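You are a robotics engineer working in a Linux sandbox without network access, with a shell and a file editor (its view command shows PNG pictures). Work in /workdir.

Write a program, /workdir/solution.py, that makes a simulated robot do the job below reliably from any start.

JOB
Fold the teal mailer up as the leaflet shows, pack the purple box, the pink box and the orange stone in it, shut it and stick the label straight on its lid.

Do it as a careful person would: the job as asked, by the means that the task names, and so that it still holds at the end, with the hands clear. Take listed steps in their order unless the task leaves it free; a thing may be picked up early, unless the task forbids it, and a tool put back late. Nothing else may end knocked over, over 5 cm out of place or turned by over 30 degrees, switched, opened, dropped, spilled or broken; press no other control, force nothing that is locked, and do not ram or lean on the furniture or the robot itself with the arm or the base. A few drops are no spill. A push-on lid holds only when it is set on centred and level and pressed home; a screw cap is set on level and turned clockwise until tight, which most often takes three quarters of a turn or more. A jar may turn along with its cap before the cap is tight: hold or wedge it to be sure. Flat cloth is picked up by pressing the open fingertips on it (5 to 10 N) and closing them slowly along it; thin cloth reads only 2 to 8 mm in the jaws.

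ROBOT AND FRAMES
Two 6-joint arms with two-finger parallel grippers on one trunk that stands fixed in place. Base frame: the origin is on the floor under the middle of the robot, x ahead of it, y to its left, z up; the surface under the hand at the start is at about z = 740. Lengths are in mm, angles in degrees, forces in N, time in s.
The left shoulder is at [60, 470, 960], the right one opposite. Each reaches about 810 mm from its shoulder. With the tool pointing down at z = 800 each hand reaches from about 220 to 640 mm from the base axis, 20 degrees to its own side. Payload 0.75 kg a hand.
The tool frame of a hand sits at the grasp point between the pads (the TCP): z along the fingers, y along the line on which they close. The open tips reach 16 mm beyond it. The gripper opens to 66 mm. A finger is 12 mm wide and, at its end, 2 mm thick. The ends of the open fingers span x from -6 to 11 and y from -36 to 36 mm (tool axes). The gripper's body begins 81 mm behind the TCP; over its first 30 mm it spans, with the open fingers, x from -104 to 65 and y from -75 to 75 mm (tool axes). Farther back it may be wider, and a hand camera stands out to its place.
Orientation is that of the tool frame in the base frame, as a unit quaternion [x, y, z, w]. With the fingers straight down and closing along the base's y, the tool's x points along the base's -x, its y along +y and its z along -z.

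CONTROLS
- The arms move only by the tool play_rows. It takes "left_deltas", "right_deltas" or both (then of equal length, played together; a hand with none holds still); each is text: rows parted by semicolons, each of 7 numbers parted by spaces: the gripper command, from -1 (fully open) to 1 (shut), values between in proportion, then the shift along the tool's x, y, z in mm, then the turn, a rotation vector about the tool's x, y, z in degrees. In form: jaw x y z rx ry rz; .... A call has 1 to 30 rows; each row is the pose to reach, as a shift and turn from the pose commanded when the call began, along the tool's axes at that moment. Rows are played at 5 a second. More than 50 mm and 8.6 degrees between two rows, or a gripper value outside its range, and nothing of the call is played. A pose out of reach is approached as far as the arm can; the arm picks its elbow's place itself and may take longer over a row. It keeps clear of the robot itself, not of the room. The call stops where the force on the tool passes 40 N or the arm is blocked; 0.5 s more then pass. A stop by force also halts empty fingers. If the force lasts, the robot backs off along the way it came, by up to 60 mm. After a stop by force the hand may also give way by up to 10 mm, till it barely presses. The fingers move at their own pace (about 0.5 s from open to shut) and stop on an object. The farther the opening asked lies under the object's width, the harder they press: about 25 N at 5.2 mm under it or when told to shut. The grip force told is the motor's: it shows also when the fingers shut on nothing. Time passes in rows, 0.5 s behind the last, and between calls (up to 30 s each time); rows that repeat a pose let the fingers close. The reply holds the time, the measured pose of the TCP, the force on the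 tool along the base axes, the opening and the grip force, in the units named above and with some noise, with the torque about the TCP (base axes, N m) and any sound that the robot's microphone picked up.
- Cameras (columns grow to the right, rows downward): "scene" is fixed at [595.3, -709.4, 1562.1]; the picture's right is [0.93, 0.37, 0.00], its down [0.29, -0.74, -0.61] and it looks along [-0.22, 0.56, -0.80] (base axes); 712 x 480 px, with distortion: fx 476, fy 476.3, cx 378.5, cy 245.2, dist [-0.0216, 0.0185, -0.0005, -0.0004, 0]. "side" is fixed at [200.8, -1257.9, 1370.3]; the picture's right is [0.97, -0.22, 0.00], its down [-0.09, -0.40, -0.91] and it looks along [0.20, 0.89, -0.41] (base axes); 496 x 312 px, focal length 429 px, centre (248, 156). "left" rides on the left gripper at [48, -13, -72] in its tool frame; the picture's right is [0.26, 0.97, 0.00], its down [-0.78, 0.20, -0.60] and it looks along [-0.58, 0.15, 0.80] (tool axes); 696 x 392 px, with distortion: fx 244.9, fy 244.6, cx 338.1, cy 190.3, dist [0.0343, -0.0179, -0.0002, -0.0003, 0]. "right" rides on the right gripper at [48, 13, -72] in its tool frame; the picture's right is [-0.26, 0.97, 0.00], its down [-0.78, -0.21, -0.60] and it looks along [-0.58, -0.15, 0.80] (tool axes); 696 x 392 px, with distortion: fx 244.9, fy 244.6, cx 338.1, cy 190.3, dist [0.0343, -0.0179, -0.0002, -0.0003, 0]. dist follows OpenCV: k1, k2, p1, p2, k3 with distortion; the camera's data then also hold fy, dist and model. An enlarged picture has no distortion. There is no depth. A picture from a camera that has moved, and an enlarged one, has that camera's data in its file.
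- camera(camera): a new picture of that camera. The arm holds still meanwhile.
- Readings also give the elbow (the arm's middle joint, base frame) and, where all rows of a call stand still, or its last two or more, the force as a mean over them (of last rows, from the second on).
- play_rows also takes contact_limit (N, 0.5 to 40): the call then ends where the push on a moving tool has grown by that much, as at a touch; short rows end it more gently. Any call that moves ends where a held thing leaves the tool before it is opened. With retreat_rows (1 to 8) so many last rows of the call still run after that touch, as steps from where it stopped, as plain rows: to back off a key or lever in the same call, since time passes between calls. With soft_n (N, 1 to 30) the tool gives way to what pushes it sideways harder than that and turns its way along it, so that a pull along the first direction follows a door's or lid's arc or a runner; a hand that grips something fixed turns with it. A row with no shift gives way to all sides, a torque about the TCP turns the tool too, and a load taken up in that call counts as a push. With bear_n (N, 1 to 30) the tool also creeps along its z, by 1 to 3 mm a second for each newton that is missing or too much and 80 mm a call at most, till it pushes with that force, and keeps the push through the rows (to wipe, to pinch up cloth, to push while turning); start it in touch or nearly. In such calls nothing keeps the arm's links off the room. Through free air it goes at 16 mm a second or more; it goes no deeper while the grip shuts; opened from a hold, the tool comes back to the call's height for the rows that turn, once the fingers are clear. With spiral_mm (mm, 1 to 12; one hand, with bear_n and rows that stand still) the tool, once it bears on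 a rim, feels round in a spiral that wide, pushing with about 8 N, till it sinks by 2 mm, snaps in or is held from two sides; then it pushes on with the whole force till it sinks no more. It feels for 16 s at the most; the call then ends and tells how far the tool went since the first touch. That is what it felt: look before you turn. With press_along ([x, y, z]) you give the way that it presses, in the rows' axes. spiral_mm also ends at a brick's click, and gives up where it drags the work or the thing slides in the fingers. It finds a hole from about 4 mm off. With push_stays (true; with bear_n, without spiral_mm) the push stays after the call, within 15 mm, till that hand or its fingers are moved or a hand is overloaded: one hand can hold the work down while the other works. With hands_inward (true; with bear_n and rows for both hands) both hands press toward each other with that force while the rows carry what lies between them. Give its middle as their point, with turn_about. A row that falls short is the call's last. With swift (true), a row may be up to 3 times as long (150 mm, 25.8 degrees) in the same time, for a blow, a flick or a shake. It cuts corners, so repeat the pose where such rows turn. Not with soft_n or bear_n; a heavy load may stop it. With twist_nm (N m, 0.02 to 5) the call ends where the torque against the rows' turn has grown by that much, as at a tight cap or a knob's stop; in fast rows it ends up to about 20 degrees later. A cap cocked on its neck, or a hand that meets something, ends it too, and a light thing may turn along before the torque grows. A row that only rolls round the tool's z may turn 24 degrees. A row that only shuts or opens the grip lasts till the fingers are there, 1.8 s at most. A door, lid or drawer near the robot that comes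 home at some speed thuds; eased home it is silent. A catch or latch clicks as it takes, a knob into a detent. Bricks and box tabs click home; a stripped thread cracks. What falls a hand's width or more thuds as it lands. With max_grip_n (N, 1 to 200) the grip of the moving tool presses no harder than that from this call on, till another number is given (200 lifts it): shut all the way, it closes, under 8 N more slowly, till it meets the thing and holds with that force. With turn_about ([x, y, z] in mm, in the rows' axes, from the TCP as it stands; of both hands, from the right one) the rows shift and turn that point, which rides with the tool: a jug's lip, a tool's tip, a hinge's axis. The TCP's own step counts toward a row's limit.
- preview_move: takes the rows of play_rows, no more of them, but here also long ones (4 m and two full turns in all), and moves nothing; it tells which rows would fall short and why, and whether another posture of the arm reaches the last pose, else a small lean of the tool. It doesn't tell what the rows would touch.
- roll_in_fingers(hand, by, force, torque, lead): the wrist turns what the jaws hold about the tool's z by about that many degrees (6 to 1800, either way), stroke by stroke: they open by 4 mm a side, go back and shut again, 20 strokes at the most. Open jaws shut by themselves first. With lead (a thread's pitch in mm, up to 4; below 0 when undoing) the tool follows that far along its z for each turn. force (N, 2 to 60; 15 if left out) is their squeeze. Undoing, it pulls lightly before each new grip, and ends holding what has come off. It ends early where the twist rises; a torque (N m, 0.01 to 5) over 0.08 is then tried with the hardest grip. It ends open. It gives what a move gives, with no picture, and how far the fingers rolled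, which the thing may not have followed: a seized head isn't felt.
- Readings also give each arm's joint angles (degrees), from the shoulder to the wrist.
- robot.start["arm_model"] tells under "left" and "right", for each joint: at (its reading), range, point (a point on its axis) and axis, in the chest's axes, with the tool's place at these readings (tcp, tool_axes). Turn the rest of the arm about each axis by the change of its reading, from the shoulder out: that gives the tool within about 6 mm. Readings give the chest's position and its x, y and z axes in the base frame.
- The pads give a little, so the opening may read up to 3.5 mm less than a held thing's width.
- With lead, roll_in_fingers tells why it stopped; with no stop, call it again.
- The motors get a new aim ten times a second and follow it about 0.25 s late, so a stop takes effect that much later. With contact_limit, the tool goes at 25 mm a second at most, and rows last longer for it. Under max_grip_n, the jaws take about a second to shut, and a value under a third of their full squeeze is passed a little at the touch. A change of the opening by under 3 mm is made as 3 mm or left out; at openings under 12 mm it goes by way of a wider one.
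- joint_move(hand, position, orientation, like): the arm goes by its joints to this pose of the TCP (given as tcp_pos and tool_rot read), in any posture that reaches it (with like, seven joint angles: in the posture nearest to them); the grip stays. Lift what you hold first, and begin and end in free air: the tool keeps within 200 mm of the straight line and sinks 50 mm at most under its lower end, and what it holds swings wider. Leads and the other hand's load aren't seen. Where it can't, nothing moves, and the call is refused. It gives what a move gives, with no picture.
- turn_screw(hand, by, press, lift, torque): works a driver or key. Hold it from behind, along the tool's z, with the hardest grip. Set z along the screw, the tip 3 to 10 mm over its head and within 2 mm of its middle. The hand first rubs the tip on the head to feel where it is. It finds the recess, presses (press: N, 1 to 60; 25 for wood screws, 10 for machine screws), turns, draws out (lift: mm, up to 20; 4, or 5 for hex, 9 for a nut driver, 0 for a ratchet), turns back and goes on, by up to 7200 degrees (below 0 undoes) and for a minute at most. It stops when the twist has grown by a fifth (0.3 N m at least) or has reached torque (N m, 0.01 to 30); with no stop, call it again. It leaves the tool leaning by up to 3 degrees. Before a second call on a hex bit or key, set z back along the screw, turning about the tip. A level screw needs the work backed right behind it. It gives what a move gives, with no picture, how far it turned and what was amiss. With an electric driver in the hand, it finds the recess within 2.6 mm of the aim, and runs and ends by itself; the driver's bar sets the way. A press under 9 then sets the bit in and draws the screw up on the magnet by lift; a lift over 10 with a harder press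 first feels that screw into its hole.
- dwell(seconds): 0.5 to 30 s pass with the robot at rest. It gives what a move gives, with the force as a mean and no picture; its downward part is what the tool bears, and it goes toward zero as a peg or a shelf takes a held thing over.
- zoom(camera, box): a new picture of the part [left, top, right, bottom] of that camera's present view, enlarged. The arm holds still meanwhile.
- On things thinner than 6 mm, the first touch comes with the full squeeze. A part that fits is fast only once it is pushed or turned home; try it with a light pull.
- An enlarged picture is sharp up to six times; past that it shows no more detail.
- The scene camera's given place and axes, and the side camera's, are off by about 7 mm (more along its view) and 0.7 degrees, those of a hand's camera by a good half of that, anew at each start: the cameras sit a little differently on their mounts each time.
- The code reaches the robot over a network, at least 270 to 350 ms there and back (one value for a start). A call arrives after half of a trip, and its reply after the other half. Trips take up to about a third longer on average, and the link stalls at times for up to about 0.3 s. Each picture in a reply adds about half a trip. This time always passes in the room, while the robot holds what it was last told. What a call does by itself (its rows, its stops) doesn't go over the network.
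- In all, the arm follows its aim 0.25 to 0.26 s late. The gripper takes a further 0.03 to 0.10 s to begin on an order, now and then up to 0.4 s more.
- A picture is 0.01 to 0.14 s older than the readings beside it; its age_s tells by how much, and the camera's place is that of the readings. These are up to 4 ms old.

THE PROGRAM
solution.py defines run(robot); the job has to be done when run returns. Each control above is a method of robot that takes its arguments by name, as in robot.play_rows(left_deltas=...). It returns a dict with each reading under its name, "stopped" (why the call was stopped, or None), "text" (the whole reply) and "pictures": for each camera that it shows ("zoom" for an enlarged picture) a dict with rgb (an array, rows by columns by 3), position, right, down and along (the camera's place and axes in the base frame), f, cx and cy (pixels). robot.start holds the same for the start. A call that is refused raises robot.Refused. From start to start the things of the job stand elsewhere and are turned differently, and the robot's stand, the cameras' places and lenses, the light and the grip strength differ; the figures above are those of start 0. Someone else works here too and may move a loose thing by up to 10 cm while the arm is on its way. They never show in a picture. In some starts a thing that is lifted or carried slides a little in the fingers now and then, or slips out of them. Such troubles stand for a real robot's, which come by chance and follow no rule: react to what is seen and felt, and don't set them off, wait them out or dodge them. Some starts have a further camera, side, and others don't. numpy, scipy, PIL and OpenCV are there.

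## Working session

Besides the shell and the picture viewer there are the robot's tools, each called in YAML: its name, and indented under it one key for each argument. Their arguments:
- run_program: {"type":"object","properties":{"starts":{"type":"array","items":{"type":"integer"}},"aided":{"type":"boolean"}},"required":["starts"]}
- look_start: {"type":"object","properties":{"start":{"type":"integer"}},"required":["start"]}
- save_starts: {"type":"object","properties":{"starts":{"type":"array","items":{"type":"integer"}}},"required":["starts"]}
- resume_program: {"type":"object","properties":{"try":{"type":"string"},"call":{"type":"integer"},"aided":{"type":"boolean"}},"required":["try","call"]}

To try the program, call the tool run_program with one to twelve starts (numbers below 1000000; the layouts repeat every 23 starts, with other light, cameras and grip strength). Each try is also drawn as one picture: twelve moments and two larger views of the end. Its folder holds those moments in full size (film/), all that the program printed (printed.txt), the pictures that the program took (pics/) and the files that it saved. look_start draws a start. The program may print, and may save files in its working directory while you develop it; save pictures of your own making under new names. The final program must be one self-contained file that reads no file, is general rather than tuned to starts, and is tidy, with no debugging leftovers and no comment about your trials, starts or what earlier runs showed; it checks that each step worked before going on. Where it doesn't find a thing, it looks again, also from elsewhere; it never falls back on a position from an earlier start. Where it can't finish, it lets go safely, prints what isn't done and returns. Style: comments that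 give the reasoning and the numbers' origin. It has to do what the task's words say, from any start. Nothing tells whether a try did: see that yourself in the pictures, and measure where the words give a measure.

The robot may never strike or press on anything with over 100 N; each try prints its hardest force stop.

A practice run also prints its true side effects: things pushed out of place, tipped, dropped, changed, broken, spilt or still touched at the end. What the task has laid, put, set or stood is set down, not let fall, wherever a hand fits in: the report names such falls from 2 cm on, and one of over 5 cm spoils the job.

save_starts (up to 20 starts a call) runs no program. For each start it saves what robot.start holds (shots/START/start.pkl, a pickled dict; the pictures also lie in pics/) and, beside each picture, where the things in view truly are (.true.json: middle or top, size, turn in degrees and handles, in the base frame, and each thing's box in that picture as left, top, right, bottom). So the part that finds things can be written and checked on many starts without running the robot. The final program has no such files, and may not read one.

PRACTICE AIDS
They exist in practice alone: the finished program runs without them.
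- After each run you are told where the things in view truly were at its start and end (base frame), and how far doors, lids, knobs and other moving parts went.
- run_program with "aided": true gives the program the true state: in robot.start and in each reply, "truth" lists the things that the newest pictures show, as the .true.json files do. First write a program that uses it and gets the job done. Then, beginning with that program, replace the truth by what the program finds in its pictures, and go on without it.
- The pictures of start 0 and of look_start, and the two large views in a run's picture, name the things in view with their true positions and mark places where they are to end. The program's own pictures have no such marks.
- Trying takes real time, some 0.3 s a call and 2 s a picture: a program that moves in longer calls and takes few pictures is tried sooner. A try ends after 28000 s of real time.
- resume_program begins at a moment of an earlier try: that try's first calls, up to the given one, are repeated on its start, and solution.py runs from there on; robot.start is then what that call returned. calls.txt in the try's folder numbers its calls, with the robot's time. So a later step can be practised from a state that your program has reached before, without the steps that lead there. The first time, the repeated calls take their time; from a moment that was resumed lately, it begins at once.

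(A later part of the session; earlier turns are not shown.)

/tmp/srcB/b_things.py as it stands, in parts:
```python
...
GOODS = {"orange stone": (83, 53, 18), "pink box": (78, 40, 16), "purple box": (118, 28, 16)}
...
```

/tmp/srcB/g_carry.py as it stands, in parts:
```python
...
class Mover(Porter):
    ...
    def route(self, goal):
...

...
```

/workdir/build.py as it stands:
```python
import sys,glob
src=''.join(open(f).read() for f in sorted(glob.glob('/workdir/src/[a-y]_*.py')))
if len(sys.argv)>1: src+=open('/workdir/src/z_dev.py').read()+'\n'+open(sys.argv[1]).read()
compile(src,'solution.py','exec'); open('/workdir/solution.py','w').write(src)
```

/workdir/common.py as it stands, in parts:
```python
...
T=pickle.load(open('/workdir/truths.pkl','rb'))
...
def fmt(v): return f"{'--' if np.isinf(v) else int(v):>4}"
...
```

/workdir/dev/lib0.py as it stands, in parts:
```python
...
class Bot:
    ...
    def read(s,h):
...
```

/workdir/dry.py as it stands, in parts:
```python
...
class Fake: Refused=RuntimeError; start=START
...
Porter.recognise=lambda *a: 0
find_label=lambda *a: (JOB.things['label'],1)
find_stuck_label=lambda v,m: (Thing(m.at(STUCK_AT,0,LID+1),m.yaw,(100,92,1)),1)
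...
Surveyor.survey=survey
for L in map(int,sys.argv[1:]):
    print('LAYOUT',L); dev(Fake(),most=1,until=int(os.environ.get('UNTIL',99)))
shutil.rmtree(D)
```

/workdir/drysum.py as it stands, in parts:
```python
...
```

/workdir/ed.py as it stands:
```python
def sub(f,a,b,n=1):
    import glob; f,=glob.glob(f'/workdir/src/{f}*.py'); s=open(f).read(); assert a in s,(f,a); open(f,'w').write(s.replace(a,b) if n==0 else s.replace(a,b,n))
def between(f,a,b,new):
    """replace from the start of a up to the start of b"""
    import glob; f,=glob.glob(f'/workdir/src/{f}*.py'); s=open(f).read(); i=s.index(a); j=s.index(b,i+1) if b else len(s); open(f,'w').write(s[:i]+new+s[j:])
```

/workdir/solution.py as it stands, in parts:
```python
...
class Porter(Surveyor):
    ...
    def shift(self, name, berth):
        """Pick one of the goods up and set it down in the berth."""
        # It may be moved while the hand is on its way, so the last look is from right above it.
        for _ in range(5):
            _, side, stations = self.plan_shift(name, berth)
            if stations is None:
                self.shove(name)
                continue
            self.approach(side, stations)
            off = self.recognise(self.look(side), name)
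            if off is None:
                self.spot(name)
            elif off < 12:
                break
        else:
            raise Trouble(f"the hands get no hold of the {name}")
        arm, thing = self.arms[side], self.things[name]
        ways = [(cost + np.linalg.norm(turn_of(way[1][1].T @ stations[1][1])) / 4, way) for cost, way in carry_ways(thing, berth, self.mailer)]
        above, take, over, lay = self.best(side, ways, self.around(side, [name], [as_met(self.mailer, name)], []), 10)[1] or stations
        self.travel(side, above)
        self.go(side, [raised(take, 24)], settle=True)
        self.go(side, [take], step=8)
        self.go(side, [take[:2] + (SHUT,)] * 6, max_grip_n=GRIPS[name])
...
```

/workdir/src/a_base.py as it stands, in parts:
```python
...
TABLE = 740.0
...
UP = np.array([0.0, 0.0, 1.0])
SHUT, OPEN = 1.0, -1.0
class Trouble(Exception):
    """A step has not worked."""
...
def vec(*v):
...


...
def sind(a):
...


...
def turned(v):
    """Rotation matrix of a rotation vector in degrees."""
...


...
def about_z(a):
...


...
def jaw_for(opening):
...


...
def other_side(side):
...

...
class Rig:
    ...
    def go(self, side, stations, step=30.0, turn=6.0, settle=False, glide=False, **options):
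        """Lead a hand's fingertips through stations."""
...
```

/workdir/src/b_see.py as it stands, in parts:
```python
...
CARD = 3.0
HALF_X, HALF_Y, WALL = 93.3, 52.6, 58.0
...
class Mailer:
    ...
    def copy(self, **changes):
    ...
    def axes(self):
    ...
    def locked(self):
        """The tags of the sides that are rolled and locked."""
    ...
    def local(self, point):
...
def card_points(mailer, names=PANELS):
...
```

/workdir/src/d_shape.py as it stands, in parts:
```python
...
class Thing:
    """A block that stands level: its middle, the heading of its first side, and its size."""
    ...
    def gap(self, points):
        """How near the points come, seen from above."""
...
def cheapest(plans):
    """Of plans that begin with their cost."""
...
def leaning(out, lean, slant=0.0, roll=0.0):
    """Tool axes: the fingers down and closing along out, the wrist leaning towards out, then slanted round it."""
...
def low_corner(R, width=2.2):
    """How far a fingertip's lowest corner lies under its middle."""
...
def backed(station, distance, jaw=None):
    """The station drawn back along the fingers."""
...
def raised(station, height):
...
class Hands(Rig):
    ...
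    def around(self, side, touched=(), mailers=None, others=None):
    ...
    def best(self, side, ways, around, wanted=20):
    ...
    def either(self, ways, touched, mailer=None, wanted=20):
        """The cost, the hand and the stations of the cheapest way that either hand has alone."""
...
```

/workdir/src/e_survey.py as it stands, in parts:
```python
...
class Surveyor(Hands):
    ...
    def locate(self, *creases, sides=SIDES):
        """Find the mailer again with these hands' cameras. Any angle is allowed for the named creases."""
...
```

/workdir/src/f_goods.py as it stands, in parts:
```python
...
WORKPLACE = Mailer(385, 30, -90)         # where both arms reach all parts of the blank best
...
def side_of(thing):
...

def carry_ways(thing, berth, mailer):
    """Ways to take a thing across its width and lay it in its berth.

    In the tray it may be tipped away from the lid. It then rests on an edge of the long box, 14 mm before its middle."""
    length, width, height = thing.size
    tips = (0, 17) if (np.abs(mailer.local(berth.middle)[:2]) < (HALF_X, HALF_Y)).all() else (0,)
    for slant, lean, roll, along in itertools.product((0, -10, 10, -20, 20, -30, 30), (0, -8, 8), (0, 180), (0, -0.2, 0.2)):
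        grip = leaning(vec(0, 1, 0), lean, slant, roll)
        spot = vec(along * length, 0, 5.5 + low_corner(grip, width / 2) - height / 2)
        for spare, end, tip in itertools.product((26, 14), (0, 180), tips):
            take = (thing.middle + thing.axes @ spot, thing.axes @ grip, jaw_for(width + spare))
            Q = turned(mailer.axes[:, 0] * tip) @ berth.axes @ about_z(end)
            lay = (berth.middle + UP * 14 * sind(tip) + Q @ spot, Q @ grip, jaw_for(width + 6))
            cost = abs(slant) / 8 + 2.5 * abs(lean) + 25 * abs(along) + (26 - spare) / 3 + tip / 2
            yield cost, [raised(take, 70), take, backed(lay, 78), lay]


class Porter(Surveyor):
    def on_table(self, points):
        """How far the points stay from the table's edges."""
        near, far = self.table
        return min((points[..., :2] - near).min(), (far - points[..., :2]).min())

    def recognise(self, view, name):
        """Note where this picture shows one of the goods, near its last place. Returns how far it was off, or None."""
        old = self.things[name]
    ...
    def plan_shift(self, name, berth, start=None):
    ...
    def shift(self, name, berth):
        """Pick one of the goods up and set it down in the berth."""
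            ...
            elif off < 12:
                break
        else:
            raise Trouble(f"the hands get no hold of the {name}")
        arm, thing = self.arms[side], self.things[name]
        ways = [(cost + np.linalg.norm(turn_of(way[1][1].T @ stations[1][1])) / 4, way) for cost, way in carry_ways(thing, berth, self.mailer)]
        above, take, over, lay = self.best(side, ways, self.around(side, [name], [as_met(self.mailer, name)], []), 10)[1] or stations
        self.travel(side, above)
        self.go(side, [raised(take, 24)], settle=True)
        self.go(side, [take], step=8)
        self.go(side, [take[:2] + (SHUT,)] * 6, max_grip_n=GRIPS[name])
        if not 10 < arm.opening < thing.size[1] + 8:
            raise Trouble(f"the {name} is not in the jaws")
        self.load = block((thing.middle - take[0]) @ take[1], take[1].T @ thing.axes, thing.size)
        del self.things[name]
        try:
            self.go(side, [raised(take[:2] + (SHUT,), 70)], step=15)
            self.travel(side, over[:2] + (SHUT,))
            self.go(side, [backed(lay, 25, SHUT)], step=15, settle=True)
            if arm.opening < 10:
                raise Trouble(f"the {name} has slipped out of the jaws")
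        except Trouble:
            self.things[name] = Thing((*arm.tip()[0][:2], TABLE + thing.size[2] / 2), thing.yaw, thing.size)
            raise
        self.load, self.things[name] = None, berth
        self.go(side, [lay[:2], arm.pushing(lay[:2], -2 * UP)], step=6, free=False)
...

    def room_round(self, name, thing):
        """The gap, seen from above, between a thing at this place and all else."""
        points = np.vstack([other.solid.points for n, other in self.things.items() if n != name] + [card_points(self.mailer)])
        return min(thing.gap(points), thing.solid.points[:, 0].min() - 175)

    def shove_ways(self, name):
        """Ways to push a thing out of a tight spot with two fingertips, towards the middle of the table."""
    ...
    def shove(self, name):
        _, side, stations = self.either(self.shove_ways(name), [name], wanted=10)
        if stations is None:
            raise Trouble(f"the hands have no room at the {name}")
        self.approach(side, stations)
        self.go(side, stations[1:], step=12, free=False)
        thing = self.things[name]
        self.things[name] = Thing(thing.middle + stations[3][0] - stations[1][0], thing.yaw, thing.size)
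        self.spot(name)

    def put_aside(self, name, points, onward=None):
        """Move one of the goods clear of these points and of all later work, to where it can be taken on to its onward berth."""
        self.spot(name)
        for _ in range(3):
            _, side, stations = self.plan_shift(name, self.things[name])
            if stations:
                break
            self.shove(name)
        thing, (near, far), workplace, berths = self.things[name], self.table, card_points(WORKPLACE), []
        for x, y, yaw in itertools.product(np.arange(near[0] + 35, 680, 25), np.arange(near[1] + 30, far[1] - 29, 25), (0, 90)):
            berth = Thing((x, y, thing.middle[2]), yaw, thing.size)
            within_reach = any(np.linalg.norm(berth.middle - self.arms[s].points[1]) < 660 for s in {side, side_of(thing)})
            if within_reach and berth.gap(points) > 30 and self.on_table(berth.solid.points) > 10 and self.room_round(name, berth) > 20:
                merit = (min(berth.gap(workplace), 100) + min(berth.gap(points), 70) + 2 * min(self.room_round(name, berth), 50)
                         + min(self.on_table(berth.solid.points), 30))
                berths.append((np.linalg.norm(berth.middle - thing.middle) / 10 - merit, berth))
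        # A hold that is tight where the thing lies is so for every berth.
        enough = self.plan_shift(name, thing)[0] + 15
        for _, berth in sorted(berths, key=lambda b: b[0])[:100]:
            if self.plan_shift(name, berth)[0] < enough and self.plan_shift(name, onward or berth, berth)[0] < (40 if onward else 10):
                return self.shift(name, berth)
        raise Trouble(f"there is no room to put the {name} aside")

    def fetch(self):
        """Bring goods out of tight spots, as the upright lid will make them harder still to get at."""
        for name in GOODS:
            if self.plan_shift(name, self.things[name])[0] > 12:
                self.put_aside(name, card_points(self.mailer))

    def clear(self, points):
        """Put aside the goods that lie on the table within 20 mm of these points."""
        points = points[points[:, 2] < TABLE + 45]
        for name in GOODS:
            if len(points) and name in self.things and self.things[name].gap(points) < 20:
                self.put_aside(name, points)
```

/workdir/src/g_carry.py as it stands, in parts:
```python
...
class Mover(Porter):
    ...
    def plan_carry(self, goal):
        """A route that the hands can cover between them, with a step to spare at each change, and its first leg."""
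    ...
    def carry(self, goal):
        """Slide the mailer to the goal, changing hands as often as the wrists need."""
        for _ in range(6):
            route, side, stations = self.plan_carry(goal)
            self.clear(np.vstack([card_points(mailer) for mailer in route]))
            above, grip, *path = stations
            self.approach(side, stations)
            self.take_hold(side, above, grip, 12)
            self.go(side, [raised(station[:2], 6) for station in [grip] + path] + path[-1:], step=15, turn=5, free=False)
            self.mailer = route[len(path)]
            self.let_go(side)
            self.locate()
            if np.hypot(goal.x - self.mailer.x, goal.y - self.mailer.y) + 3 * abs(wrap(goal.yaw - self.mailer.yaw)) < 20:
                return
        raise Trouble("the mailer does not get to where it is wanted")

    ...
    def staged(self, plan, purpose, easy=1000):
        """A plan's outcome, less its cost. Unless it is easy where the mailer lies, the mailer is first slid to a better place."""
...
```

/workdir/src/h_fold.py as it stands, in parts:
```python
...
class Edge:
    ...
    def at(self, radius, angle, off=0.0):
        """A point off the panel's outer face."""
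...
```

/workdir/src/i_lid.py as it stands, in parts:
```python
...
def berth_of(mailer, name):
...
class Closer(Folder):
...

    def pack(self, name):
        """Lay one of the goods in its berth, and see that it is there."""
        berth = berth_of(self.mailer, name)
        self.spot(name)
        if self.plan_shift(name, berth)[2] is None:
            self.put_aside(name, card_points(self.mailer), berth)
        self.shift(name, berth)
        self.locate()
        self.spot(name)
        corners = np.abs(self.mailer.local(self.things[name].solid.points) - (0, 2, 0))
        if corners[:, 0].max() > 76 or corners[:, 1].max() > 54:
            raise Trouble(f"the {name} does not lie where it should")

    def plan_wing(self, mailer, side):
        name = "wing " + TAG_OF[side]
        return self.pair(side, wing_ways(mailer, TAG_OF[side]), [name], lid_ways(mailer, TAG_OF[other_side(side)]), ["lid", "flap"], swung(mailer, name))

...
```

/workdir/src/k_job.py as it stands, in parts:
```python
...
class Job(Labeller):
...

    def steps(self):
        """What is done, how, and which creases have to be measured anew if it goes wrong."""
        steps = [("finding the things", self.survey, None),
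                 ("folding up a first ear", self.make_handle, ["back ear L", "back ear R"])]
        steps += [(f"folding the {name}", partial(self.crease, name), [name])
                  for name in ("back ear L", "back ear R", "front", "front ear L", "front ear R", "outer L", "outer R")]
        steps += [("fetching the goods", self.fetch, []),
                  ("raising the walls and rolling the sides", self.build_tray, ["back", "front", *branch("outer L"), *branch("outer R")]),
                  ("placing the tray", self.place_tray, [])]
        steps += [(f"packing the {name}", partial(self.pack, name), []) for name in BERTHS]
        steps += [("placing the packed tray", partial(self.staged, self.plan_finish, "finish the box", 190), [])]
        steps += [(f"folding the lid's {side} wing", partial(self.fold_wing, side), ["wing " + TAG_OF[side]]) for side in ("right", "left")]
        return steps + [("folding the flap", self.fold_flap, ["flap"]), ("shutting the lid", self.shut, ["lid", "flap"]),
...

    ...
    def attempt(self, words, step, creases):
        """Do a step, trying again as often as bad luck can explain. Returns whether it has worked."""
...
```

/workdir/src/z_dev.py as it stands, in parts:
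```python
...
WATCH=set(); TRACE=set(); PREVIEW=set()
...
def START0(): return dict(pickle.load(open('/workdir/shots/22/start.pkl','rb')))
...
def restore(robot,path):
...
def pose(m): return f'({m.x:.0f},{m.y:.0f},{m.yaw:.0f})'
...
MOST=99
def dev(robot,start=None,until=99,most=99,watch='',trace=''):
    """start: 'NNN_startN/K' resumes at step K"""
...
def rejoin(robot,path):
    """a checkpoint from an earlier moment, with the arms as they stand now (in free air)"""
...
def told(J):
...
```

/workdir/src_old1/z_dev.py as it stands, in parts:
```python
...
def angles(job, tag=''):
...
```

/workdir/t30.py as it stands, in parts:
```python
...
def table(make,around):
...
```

```bash
cd /workdir && cat > /tmp/e.py <<'EOF'
from ed import *
between('f_','def carry_ways(','class Porter(','''def in_tray(thing, mailer):
    return mailer.locked() and (np.abs(mailer.local(thing.middle)[:2]) < (HALF_X, HALF_Y)).all()


def carry_ways(thing, berth, mailer):
    """Ways to take a thing across its width and lay it in its berth.

    In the tray the hand may be tipped away from the lid. The long box then rests on an edge, 14 mm before its middle."""
    length, width, height = thing.size
    firsts, lasts = (0, 8, 17, 25) if in_tray(thing, mailer) else (0,), (0, 17) if in_tray(berth, mailer) else (0,)
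    for slant, lean, roll, along in itertools.product((0, -10, 10, -20, 20, -30, 30), (0, -8, 8), (0, 180), (0, -0.2, 0.2)):
        grip = leaning(vec(0, 1, 0), lean, slant, roll)
        spot = vec(along * length, 0, 5.5 + low_corner(grip, width / 2) - height / 2)
        for spare, end, first, last in itertools.product((26, 14), (0, 180), firsts, lasts):
            P, Q = turned(mailer.axes[:, 0] * first), turned(mailer.axes[:, 0] * last) @ berth.axes @ about_z(end)
            take = (thing.middle + UP * 7 * sind(first) + P @ thing.axes @ spot, P @ thing.axes @ grip, jaw_for(width + spare))
            lay = (berth.middle + UP * 14 * sind(last) + Q @ spot, Q @ grip, jaw_for(width + 6))
            cost = abs(slant) / 8 + 2.5 * abs(lean) + 25 * abs(along) + (26 - spare) / 3 + (first + last) / 2
            yield cost, [(take[0] + 70 * P @ UP, *take[1:]), take, backed(lay, 78), lay]


''')
sub('f_','''        self.go(side, [raised(take, 24)], settle=True)
''','''        self.go(side, [((2 * take[0] + above[0]) / 3, take[1])], settle=True)
''')
sub('f_','''            self.go(side, [raised(take[:2] + (SHUT,), 70)], step=15)
''','''            self.go(side, [above[:2] + (SHUT,)], step=15)
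''')
sub('f_','''        _, side, stations = self.either(self.shove_ways(name), [name], wanted=10)
        if stations is None:
''','''        _, side, stations = self.either(self.shove_ways(name), [name], wanted=10)
        if stations is None or in_tray(self.things[name], self.mailer):
''')
between('f_','    def put_aside(','@@END@@' if False else '    def fetch(','''    def put_aside(self, name, points, onward=None):
        """Move one of the goods clear of these points and of all later work, to where it can be taken on to its onward berth.

        Returns whether there was such a place."""
        self.spot(name)
        for _ in range(3):
            _, side, stations = self.plan_shift(name, self.things[name])
            if stations:
                break
            self.shove(name)
        thing, (near, far), workplace, berths = self.things[name], self.table, card_points(WORKPLACE), []
        for x, y, yaw in itertools.product(np.arange(near[0] + 35, 720, 25), np.arange(near[1] + 30, far[1] - 29, 25), (0, 90)):
            berth = Thing((x, y, TABLE + thing.size[2] / 2), yaw, thing.size)
            within_reach = any(np.linalg.norm(berth.middle - self.arms[s].points[1]) < 690 for s in {side, side_of(thing)})
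            if within_reach and berth.gap(points) > 22 and self.on_table(berth.solid.points) > 10 and self.room_round(name, berth) > 20:
                merit = (min(berth.gap(workplace), 100) + min(berth.gap(points), 70) + 2 * min(self.room_round(name, berth), 50)
                         + min(self.on_table(berth.solid.points), 30))
                berths.append((np.linalg.norm(berth.middle - thing.middle) / 10 - merit, berth))
        # A hold that is tight where the thing lies is so for every berth. Best is the first place that is easy too.
        here, found = self.plan_shift(name, thing)[0], []
        for _, berth in sorted(berths, key=lambda b: b[0])[:100]:
            there, away = self.plan_shift(name, berth)[0] - here, self.plan_shift(name, onward or berth, berth)[0]
            found.append((max(0, there - 15) + max(0, away - (40 if onward else 10)), berth))
            if found[-1][0] == 0:
                break
        cost, berth = cheapest(found)[:2]
        if np.isfinite(cost):
            self.shift(name, berth)
        return np.isfinite(cost)

''')
s=open('src/f_goods.py').read(); i=s.index('    def clear(')
open('src/f_goods.py','w').write(s[:i]+'''    def clear(self, points, *fewer):
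        """Put aside the goods that lie on the table within 20 mm of these points. If there is no room for that, fewer points will do."""
        points = points[points[:, 2] < TABLE + 45]
        for name in GOODS:
            if len(points) and name in self.things and self.things[name].gap(points) < 20 and not self.put_aside(name, points):
                if not fewer:
                    raise Trouble(f"there is no room to put the {name} aside")
                self.clear(*fewer)
''')
sub('g_','''            self.clear(np.vstack([card_points(mailer) for mailer in route]))
            above, grip, *path = stations
''','''            above, grip, *path = stations
            self.clear(*(np.vstack([card_points(mailer) for mailer in part]) for part in (route, route[:len(path) + 1])))
''')
between('i_','    def pack(','    def plan_wing(','''    def well_packed(self, name):
        """Whether it lies in the tray, clear of where the lid's wings and flap come down."""
        x, y, _ = self.mailer.local(self.things[name].solid.points).T
        return np.abs(x).max() < 77 and -46 < y.min() and y.max() < 58

    def pack(self, name):
        """Lay one of the goods in its berth, and see that it is there."""
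        berth = berth_of(self.mailer, name)
        self.spot(name)
        thing = self.things[name]        # it may have slipped from the jaws before, in the tray or beside it
        height = berth.middle[2] if in_tray(thing, self.mailer) else TABLE + thing.size[2] / 2
        self.things[name] = Thing((*thing.middle[:2], height), thing.yaw, thing.size)
        if self.plan_shift(name, berth)[2] is None:
            if self.well_packed(name):
                return
            if not self.put_aside(name, card_points(self.mailer), berth):
                raise Trouble(f"the hands find no way to the tray with the {name}")
        self.shift(name, berth)
        self.locate()
        self.spot(name)
        if not self.well_packed(name):
            raise Trouble(f"the {name} does not lie where it should")

''')
sub('k_','''    def steps(self):
''','''    def place_packed_tray(self):
        self.things = {name: thing for name, thing in self.things.items() if name not in GOODS}      # they ride along
        self.staged(self.plan_finish, "finish the box", 190)

    def steps(self):
''')
sub('k_','''partial(self.staged, self.plan_finish, "finish the box", 190)''','self.place_packed_tray')
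EOF
PYTHONPATH=. python3 /tmp/e.py; grep -n "def cheapest" -A4 src/*.py | cut -d- -f3-; grep -n "GOODS" src/j_label.py
cat > /tmp/t.py <<'EOF'
exec(open('/workdir/common.py').read())
class Rb: start=START0(); Refused=Exception
J=restore(Rb(),'138_start71/ck_12.pkl'); name='purple box'; m=J.mailer; berth=berth_of(m,name)
for x,y,a in ((-25,1,0),(0,-20,0),(0,-32,0),(10,25,0),(0,35,0),(0,0,20),(10,0,35),(0,-10,-15)):
    J.things[name]=Thing(m.at(x,y,11),m.yaw+a,GOODS[name]); t0=time.time(); c,s,st=J.plan_shift(name,berth)
    print(x,y,a,fmt(c),s,J.well_packed(name),st and (m.local(st[1][0]),m.axes.T@st[1][1][:,2]*57.3),round(time.time()-t0,1))
EOF
python3 /tmp/t.py
```

```text
src/d_shape.py:117:def cheapest(plans):
    """Of plans that begin with their cost."""
    return min(plans, key=lambda plan: plan[0], default=(np.inf, None, None, None))


-25 1 0   -- left False None 4.0
0 -20 0   -- left True None 4.1
0 -32 0   16 right False (array([ -0. , -31.7,   9.5]), array([  0. ,   8. , -56.7])) 2.4
10 25 0   32 right True (array([10. , 26.1, 11.7]), array([ -0. ,  24.2, -51.9])) 2.8
0 35 0   -- left True None 4.1
0 0 20   -- left True None 3.9
10 0 35   32 right True (array([29.3, 13.7, 14.6]), array([  0. ,  16.8, -54.8])) 2.8
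0 -10 -15   -- left True None 3.9
```

```bash
cd /workdir && cat > /tmp/e.py <<'EOF'
from ed import *
sub('f_','''    firsts, lasts = (0, 8, 17, 25) if in_tray(thing, mailer) else (0,), (0, 17) if in_tray(berth, mailer) else (0,)
''','''    spares, firsts = ((20, 8), range(0, 29, 4)) if in_tray(thing, mailer) else ((26, 14), (0,))
    lasts = (0, 17) if in_tray(berth, mailer) else (0,)
''')
sub('f_','itertools.product((26, 14), (0, 180), firsts, lasts)','itertools.product(spares, (0, 180), firsts, lasts)')
EOF
PYTHONPATH=. python3 /tmp/e.py; sed -i 's/for x,y,a in .*/for x,y,a in ((-25,1,0),(0,-10,0),(0,-20,0),(0,-32,0),(10,12,0),(10,25,0),(0,35,0),(0,0,20),(10,0,35),(0,-10,-15)):/' /tmp/t.py; python3 /tmp/t.py
```

```text
-25 1 0   22 left False (array([-25. ,   1.5,  10. ]), array([ -0. ,  11.9, -56. ])) 5.2
0 -10 0   -- left True None 9.6
0 -20 0   -- left True None 9.5
0 -32 0   26 right False (array([ -0. , -31.3,  10.5]), array([  0. ,  15.8, -55.1])) 5.7
10 12 0   26 right True (array([10. , 12.9, 11. ]), array([  0. ,  19.6, -53.8])) 4.9
10 25 0   30 right True (array([10. , 26.2, 12.1]), array([  0. ,  26.9, -50.6])) 5.2
0 35 0   -- left True None 8.3
0 0 20   31 right True (array([-0. ,  0.4, 11.4]), array([ -9.3,  12.3, -55.2])) 5.3
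10 0 35   31 right True (array([29.3, 13.7, 14.3]), array([ -0. ,  15.8, -55.1])) 5.5
0 -10 -15   32 right True (array([-22.8,  -3.7,  11.2]), array([ -9.6,  10.4, -55.5])) 6.0
```

```bash
cd /workdir && cat > /tmp/e.py <<'EOF'
from ed import *
sub('f_','((20, 8), range(0, 29, 4))','((8,), range(0, 29, 4))')
EOF
PYTHONPATH=. python3 /tmp/e.py; cat > x.py <<'EOF'
def run(robot):
    global MOST; MOST=3
    J=rejoin(robot,'138_start71/ck_12.pkl'); WATCH.add('shift')
    t=J.things['purple box']; J.things['purple box']=Thing((*J.mailer.at(0,-20,0)[:2],TABLE+8),t.yaw,t.size)
    try:
        J.locate(); J.attempt(*J.steps()[12])
    except Enough: pass
    told(J)
EOF
python3 build.py x.py; (UNTIL=99 ./dryall.sh 5 2 > /dev/null 2>&1 &) ; cat dryall.sh
```

```text
#!/bin/bash
mkdir -p /workdir/d; cd /workdir; printf '%s\n' "$@" | xargs -P2 -I{} sh -c 'OMP_NUM_THREADS=1 OPENBLAS_NUM_THREADS=1 python3 dry.py {} > d/{}.txt 2>&1'
```

resume_program:
  try: "138_start71"
  call: 386
  aided: true

```text
start 71: the program ran to its end; ended at 1199 s after 45 calls; force stops 1, the hardest at 43 N; side effects: none; picture: runs/144_start71/film.png
truly, at the start (base frame, mm): teal mailer middle [399.0, 59.0, 741.0], turned -20.0 degrees; purple box middle [297.0, 378.0, 748.0], turned 162.0 degrees; teal mailer inside top [400.0, 63.0, 743.0], turned -20.0 degrees; pink box middle [260.0, -95.0, 748.0], turned 17.0 degrees; orange stone middle [294.0, -320.0, 749.0], turned 62.0 degrees; label middle [442.0, -296.0, 815.0], turned -88.0 degrees; label feeder middle [479.0, -294.0, 777.0], turned -88.0 degrees; teal mailer left outer wall middle [284.0, 102.0, 741.0], turned to -0.0 degrees (shut 90.0, open 0.0); teal mailer left wall top middle [253.0,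 113.0, 741.0], turned to 0.0 degrees (shut 90.0, open 0.0); teal mailer left front ear middle [265.0, 23.0, 741.0], turned to -0.0 degrees (shut 90.0, open 0.0); teal mailer left inner wall middle [224.0, 124.0, 741.0], turned to 0.0 degrees (shut 90.0, open 0.0); teal mailer left back ear middle [320.0, 174.0, 741.0], turned to 0.0 degrees (shut 90.0, open 0.0); teal mailer front wall middle [371.0, -17.0, 741.0], turned to -0.0 degrees (shut 90.0, open 0.0); teal mailer right front ear middle [477.0, -55.0, 741.0], turned to -0.0 degrees (shut 90.0, open 0.0); teal mailer back wall middle [427.0, 136.0, 741.0], turned to -0.0 degrees (shut 90.0, open 0.0); teal mailer left lid wing middle [358.0, 247.0, 741.0], turned to 0.0 degrees (shut 90.0, open 0.0)
truly, at the end (base frame, mm): teal mailer middle [373.0, -3.0, 741.0], turned -90.0 degrees; purple box middle [379.0, -6.0, 751.0], turned -91.0 degrees; teal mailer inside top [377.0, -3.0, 743.0], turned -90.0 degrees; pink box middle [266.0, -440.0, 748.0], turned -2.0 degrees; orange stone middle [294.0, -320.0, 749.0], turned 62.0 degrees; label middle [442.0, -296.0, 815.0], turned -88.0 degrees; teal mailer tuck flap middle [431.0, -3.0, 927.0], turned to 0.1 degrees (shut 90.0, open 0.0); teal mailer lid middle [428.0, -3.0, 850.0], turned to -1.2 degrees (shut 90.0, open 0.0); teal mailer right lid wing middle [428.0, -106.0, 851.0], turned to 0.4 degrees (shut 90.0, open 0.0); teal mailer right wall top middle [373.0, -93.0, 800.0], turned to 88.2 degrees (shut 90.0, open 0.0); teal mailer front wall middle [320.0, -3.0, 770.0], turned to 89.3 degrees (shut 90.0, open 0.0); teal mailer right inner wall middle [373.0, -89.0, 771.0], turned to 91.1 degrees (shut 90.0, open 0.0); teal mailer right front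 ear middle [343.0, -93.0, 769.0], turned to 89.4 degrees (shut 90.0, open 0.0); teal mailer right outer wall middle [373.0, -97.0, 771.0], turned to 89.5 degrees (shut 90.0, open 0.0); teal mailer right back ear middle [403.0, -93.0, 769.0], turned to 89.4 degrees (shut 90.0, open 0.0); teal mailer back wall middle [426.0, -3.0, 771.0], turned to 89.2 degrees (shut 90.0, open 0.0)
truly, parts that move: teal mailer left outer wall turns from 90 (shut) to 0 (open) degrees: -0 at the start, -0 to 90.4 on the way, 89.5 at the end; teal mailer left wall top turns from 90 (shut) to 0 (open) degrees: 0 at the start, -0.2 to 98.9 on the way, 89.7 at the end; teal mailer left front ear turns from 90 (shut) to 0 (open) degrees: -0 at the start, -0.5 to 172 on the way, 89.4 at the end; teal mailer left inner wall turns from 90 (shut) to 0 (open) degrees: 0 at the start, 0 to 109.4 on the way, 89.6 at the end; teal mailer left back ear turns from 90 (shut) to 0 (open) degrees: 0 at the start, 0 to 172 on the way, 89.4 at the end; teal mailer front wall turns from 90 (shut) to 0 (open) degrees: -0 at the start, -0 to 134.3 on the way, 89.3 at the end; teal mailer right front ear turns from 90 (shut) to 0 (open) degrees: -0 at the start, -0.5 to 164.9 on the way, 89.4 at the end; teal mailer back wall turns from 90 (shut) to 0 (open) degrees: -0 at the start, -0.1 to 92.6 on the way, 89.2 at the end
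```

```bash
cd /workdir && W=170 ./L 4 400
```

```text
/workdir/runs/144_start71
    370 loc (379,-0,-90) d0 e(5.5,6.0,1.0) 685:0.87 
    373 rec purple box 123 (array([ 5.4,  7.6, -3. ]), np.float64(1.0))
    373 shift purple box [379.  27.] -> [383.  -3.]
    376 rec purple box None (array([5.4, 7.6, 0. ]), np.float64(1.0))
    378 rec purple box 2 (array([4.3, 5.6, 0. ]), np.float64(1.0))
    380 rec purple box None (array([4.3, 5.6, 0. ]), np.float64(1.0))
    382 rec purple box 1 (array([3.9, 6.4, 0. ]), np.float64(1.0))
    384 rec purple box 3 (array([4. , 3.5, 0. ]), np.float64(1.0))
    387 shift20 l A [-21.  -23.   30.2] B [-21.6  12.2  37.8] lag [ 1.2 -0.6  1.2] F [-3. -2.  1.] o 36.0 0.0
         tray[ 6. -6.  2.]-1.0 fr89 ba89 feL89 beL89 oL90 tL90 iL90 tR88 iR91
    389 shift21 l A [-21.5  18.5  16.7] B [-20.8 -16.5   9.2] lag [1.4 1.  2.9] F [-5. -3.  3.] o 35.8 0.0
         tray[ 6. -5.  1.]-0.0 fr89 ba89 li-4 feL89 beL89 oL90 tL90 iL90 oR90 iR91
    391 shift22 l A [-20.7  16.3  15.1] B [-20.2 -11.3   9. ] lag [2.1 2.4 2. ] F [ 0. -0.  5.] o 28.3 8.9
         tray[ 6. -2.  1.]-0.0 fr89 ba89 feL89 beL89 oL90 tL90 iL90 feR89 iR91
    393 shift28 l A [-23.2 -29.4  73.2] B [-23.7  -1.7  78.9] lag [-1.  -1.  -2.4] F [ 6.  3. -2.] o 28.3 8.6
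         tray[ 3. -3.  1.]-0.0 fr89 ba89 feL89 beL89 oL90 tL90 iL90 tR88
    396 shift30 l A [  3.2 -16.5  32.1] B [ 3.1 10.6 40.3] lag [ 0.2 -0.4 -0.4] F [-5. -4.  2.] o 28.3 8.5
         tray[ 3. -3.  1.]-0.0 fr89 ba89 tL90 iL90 feR89 beR89 oR90 tR88 iR91
    398 shift37 l A [ 3.7 18.  17.2] B [ 3.7 -9.1  8.9] lag [2.1 1.1 3.6] F [ 1. -1.  8.] o 28.3 8.5
         tray[ 3. -3.  1.]-0.0 fr89 ba89 oL90 iL90 feR89 beR89 oR90 tR88 iR91
    400 shift38 l A [  3.6 -34.1  80. ] B [ 3.6 -1.4 90.1] lag [ 0.6  0.3 -2.2] F [ 6.  2. -3.] o 34.2 0.1
         tray[ 3. -6.  1.]-0.0 fr89 ba89 tL90 iL90 feR89 oR90 tR88 iR91
    405 loc (379,2,-90) d2 e(5.7,5.3,0.4) 680:0.87 
    408 rec purple box 4 (array([6.2, 5.2, 0. ]), np.float64(1.0))
fr89 ba89 feR89 beR89 oR90 tR88 iR91
```

View /workdir/m.png

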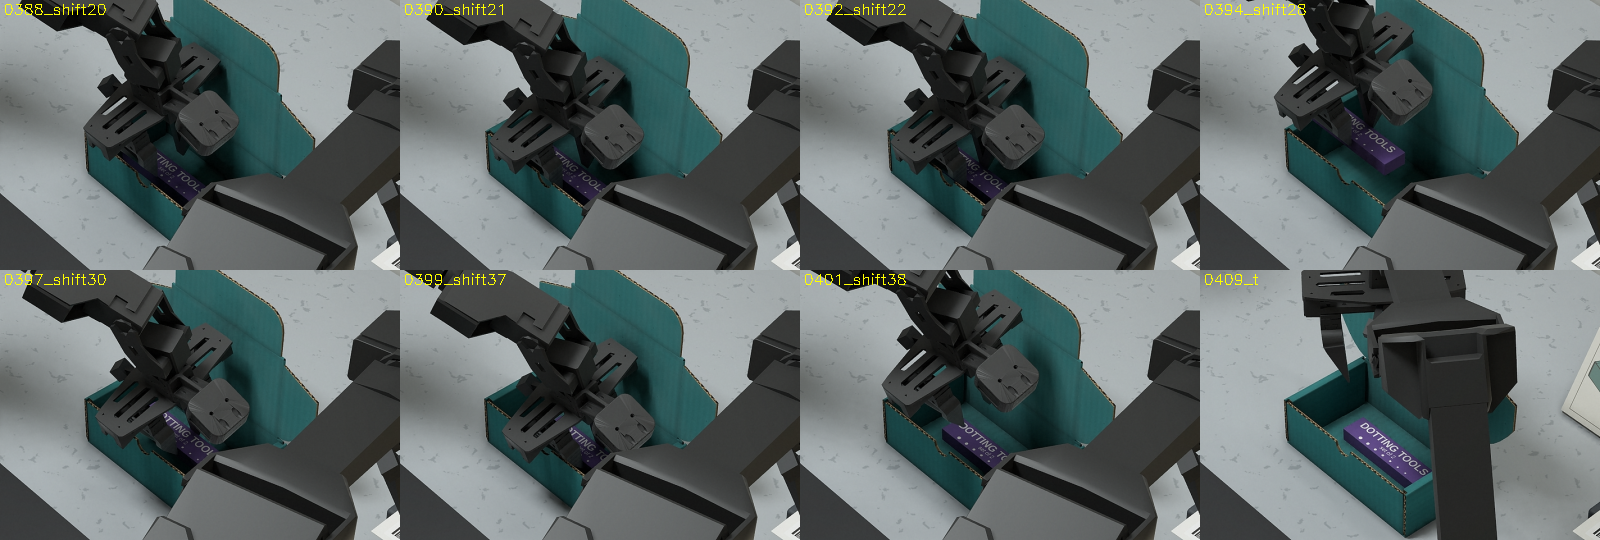

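```bash
cd /workdir && cat > /tmp/e.py <<'EOF'
from ed import *
sub('f_','''        for _ in range(5):
            _, side, stations = self.plan_shift(name, berth)
''','''        for count in range(5):
            _, side, stations = self.plan_shift(name, berth)
''')
sub('f_','''            if off is None:
                self.spot(name)
            elif off < 12:
                break
''','''            if off is None and count < 3:        # after that it is the fingers that hide it
                self.spot(name)
            elif off is None or off < 12:
                break
''')
EOF
PYTHONPATH=. python3 /tmp/e.py; python3 drysum.py 5 2 | cut -c1-400; cat > /tmp/t.py <<'EOF'
import re
src=open('/workdir/dry.py').read().replace("for L in map(int,sys.argv[1:]):\n    print('LAYOUT',L); dev(Fake(),most=1,until=int(os.environ.get('UNTIL',99)))","dev(Fake(),start='138_start74/2',most=1,until=3)")
exec(src)
EOF
python3 /tmp/t.py | cut -c1-200
```

```text
5 [2](380,30,-90) L R [4](430,60,-90) L !4:51 [11](380,0,-90) R 
    [20] TROUBLE 369 'NoneType' object has no attribute 'p' ['lay_label', 'see_label', 'fit_mailer', 'state']
2 [3](355,150,-102) pink>[425,-427] purple>[575,423] L [4](430,150,-90) L !6:48 [10](380,90,-90) L [11](380,0,-90) R 
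    [20] TROUBLE 385 'NoneType' object has no attribute 'p' ['lay_label', 'see_label', 'fit_mailer', 'state']
STEP 2 @82 folding the back ear L t=0 cpu=1
    82 carry (405,-7,16) -> (380,30,-90)
    85 plan fold the back ear L infl
While folding the back ear L: there is no room to put the purple box aside.
  TROUBLE 85 there is no room to put the purple box aside ['crease', 'staged', 'carry', 'clear', 'clear']
```

```bash
cd /workdir && sed -i 's/^find_label=lambda/fit_mailer=lambda m,v,*a: (m,[(None,None)],dict(good=999,share=1))\nfind_label=lambda/' dry.py; grep -n "def see_label" -A22 src/j_label.py | cut -d- -f2-; cat > /tmp/t.py <<'EOF'
exec(open('/workdir/common.py').read())
class Rb: start=START0(); Refused=Exception
J=self=restore(Rb(),'138_start74/ck_2.pkl')
goal=J.mailer.copy(x=380,y=30,yaw=-90); name='purple box'
thing,(near,far)=self.things[name],self.table
route,side,st=J.plan_carry(goal); print(len(route),side,len(st)-2)
for k in (len(st)-1,20,16,12,8):
    points=np.vstack([card_points(m) for m in route[:k]]); points=points[points[:,2]<TABLE+45]
    out=[]
    for x, y, yaw in itertools.product(np.arange(near[0] + 35, 760, 25), np.arange(near[1] + 30, far[1] - 29, 25), (0, 90)):
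        berth = Thing((x, y, thing.middle[2]), yaw, thing.size)
        if self.on_table(berth.solid.points) > 10 and berth.gap(points) > 22 and self.room_round(name, berth) > 20:
            out.append((round(np.linalg.norm(berth.middle - self.arms['left'].points[1])),round(berth.gap(points)),int(x),int(y),yaw,berth))
    print(k,pose(route[k-1]),round(thing.gap(points)),[(*o[:5],fmt(J.plan_shift(name,o[5])[0]),fmt(J.plan_shift(name,o[5],o[5])[0])) for o in sorted(out,key=lambda o:o[0])[:5]])
print(J.arms['left'].points[1])
EOF
python3 /tmp/t.py
```

```text
75:    def see_label(self, side):
        """The label's middle, how far that is off its place along the mailer's axes, and the turn that would set it straight.

        Lid and label are measured in one picture, so that the camera's errors cancel."""
        for distance, slant in ((290, 0), (330, 20), (380, 35)):
            view = self.peer(side, self.mailer.at(0, 0, LID), distance, slant)
            self.mailer = fit_mailer(self.mailer, [view], {"x": 6, "y": 6, "yaw": 1.5}, (0.1, 0.02))[0]
            label, score = find_stuck_label(view, self.mailer)
            if score > FOUND:
                return label.middle, self.mailer.local(label.middle) - STUCK, wrap(self.mailer.yaw - label.yaw)
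        raise Trouble("the label is not on the lid")

    def lay_label(self):
        self.spot_label()
        side, stations, _ = self.staged(self.plan_label, "bring the label")
        _, at, grip, up, over, laid, _ = stations
        helper = other_side(side)
        self.approach(side, stations)
        self.go(side, [at], step=8, settle=True)
        self.go(side, [grip] * 4, step=5, glide=True, max_grip_n=200)
        self.go(side, [raised(grip, 25)], step=3)
        self.go(side, [up], step=8)
        self.travel(side, over)
34 left 23
24 (414,129,-64) -14 [(723, 28, 287, -183, 0, '  --', '   0'), (731, 28, 312, -183, 0, '  --', '   0'), (732, 40, 237, -208, 90, '  --', '  --'), (738, 44, 737, 266, 90, '  --', '  --'), (740, 28, 337, -183, 0, '  --', '   0')]
20 (428,144,-49) -14 [(715, 29, 712, 266, 90, '  --', '  --'), (722, 29, 712, 241, 90, '  --', '  --'), (723, 28, 287, -183, 0, '  --', '   0'), (731, 28, 312, -183, 0, '  --', '   0'), (731, 29, 712, 216, 90, '  --', '  --')]
16 (443,132,-29) -14 [(692, 24, 687, 266, 90, '  --', '  --'), (700, 24, 687, 241, 90, '  --', '  --'), (708, 24, 687, 216, 90, '  --', '  --'), (715, 49, 712, 266, 90, '  --', '  --'), (722, 49, 712, 241, 90, '  --', '  --')]
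12 (450,112,-13) -13 [(670, 30, 662, 266, 90, '  35', '  34'), (678, 30, 662, 241, 90, '  40', '  40'), (679, 25, 687, 316, 0, '   6', '   4'), (686, 30, 662, 216, 90, '  46', '  45'), (692, 55, 687, 266, 90, '  --', '  --')]
8 (434,68,-2) -13 [(611, 28, 612, 316, 0, '   1', '   0'), (625, 25, 612, 266, 90, '   4', '   4'), (633, 39, 637, 316, 0, '   2', '   1'), (634, 25, 612, 241, 90, '   5', '   5'), (640, 23, 637, 291, 0, '   2', '   1')]
[ 60.2 469.8 959.9]
```

```bash
cd /workdir && cat > /tmp/e.py <<'EOF'
from ed import *
s=open('src/f_goods.py').read(); i=s.index('    def clear(')
open('src/f_goods.py','w').write(s[:i]+'''    def hand_over(self, name):
        """Lay one of the goods on flat card, from where the other hand can take it to its half of the table. Returns whether it can."""
        thing, side, plans = self.things[name], other_side(side_of(self.things[name])), []
        for (panel, x, y), yaw in itertools.product((("back", 0, 162), ("outer L", -153, 0), ("outer R", 153, 0)), range(0, 180, 45)):
            if self.mailer.angles[panel] < 5:
                berth = Thing(self.mailer.at(x, y, CARD + thing.size[2] / 2), yaw, thing.size)
                away = self.best(side, carry_ways(berth, berth, self.mailer), self.around(side, [name], others=[]), 10)[0]
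                plans.append((self.plan_shift(name, berth)[0] + away, berth))
        return self.shift_to_best(name, plans)

    def clear(self, points):
        """Put aside the goods that lie on the table within 20 mm of these points."""
        points = points[points[:, 2] < TABLE + 45]
        for name in GOODS:
            if len(points) and name in self.things and self.things[name].gap(points) < 20:
                if not (self.put_aside(name, points) or (self.hand_over(name) and self.put_aside(name, points))):
                    raise Trouble(f"there is no room to put the {name} aside")
''')
sub('f_','''        cost, berth = cheapest(found)[:2]
        if np.isfinite(cost):
            self.shift(name, berth)
        return np.isfinite(cost)

''','''        return self.shift_to_best(name, found)

''')
sub('f_','''    def room_round(self, name, thing):
''','''    def shift_to_best(self, name, plans):
        """Of costs and berths. Returns whether any can be reached."""
        cost, berth = cheapest(plans)[:2]
        if np.isfinite(cost):
            self.shift(name, berth)
        return np.isfinite(cost)

    def room_round(self, name, thing):
''')
sub('f_','''            _, side, stations = self.plan_shift(name, self.things[name])
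            if stations:
                break
''','''            if self.plan_shift(name, self.things[name])[2]:
                break
''')
sub('f_','''            within_reach = any(np.linalg.norm(berth.middle - self.arms[s].points[1]) < 690 for s in {side, side_of(thing)})
''','''            within_reach = any(np.linalg.norm(berth.middle - arm.points[1]) < 690 for arm in arms)
''')
sub('f_','''        for x, y, yaw in itertools.product(np.arange(near[0] + 35, 720, 25)''','''        arms = [arm for arm in self.arms.values() if np.linalg.norm(thing.middle - arm.points[1]) < 690 or arm.side == side_of(thing)]
        for x, y, yaw in itertools.product(np.arange(near[0] + 35, 720, 25)''')
sub('g_','''            above, grip, *path = stations
            self.clear(*(np.vstack([card_points(mailer) for mailer in part]) for part in (route, route[:len(path) + 1])))
''','''            self.clear(np.vstack([card_points(mailer) for mailer in route]))
            above, grip, *path = stations
''')
EOF
PYTHONPATH=. python3 /tmp/e.py; cat > /tmp/t.py <<'EOF'
src=open('/workdir/dry.py').read().replace("for L in map(int,sys.argv[1:]):\n    print('LAYOUT',L); dev(Fake(),most=1,until=int(os.environ.get('UNTIL',99)))","dev(Fake(),start='138_start74/2',most=1,until=3)")
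exec(src)
EOF
time python3 /tmp/t.py | cut -c1-200
```

```text
STEP 2 @82 folding the back ear L t=0 cpu=1
    82 carry (405,-7,16) -> (380,30,-90)
    84 shift purple box [341. 312.] -> [258. -48.]
    96 shift purple box [258. -48.] -> [ 312. -533.]
    111 hold left [89. 80. 33.] 2.4
    120 hold left [89. 80. 33.] 2.4
    129 hold right [89. 80. 33.] 2.4
    133 plan fold the back ear L infl 6l
END 3 @152
real	0m17.409s
user	0m17.580s
sys	0m0.032s
```

```bash
cd /workdir && echo 'def run(robot): dev(robot,most=8)' > x.py && python3 build.py x.py
```

```text
(no output)
```

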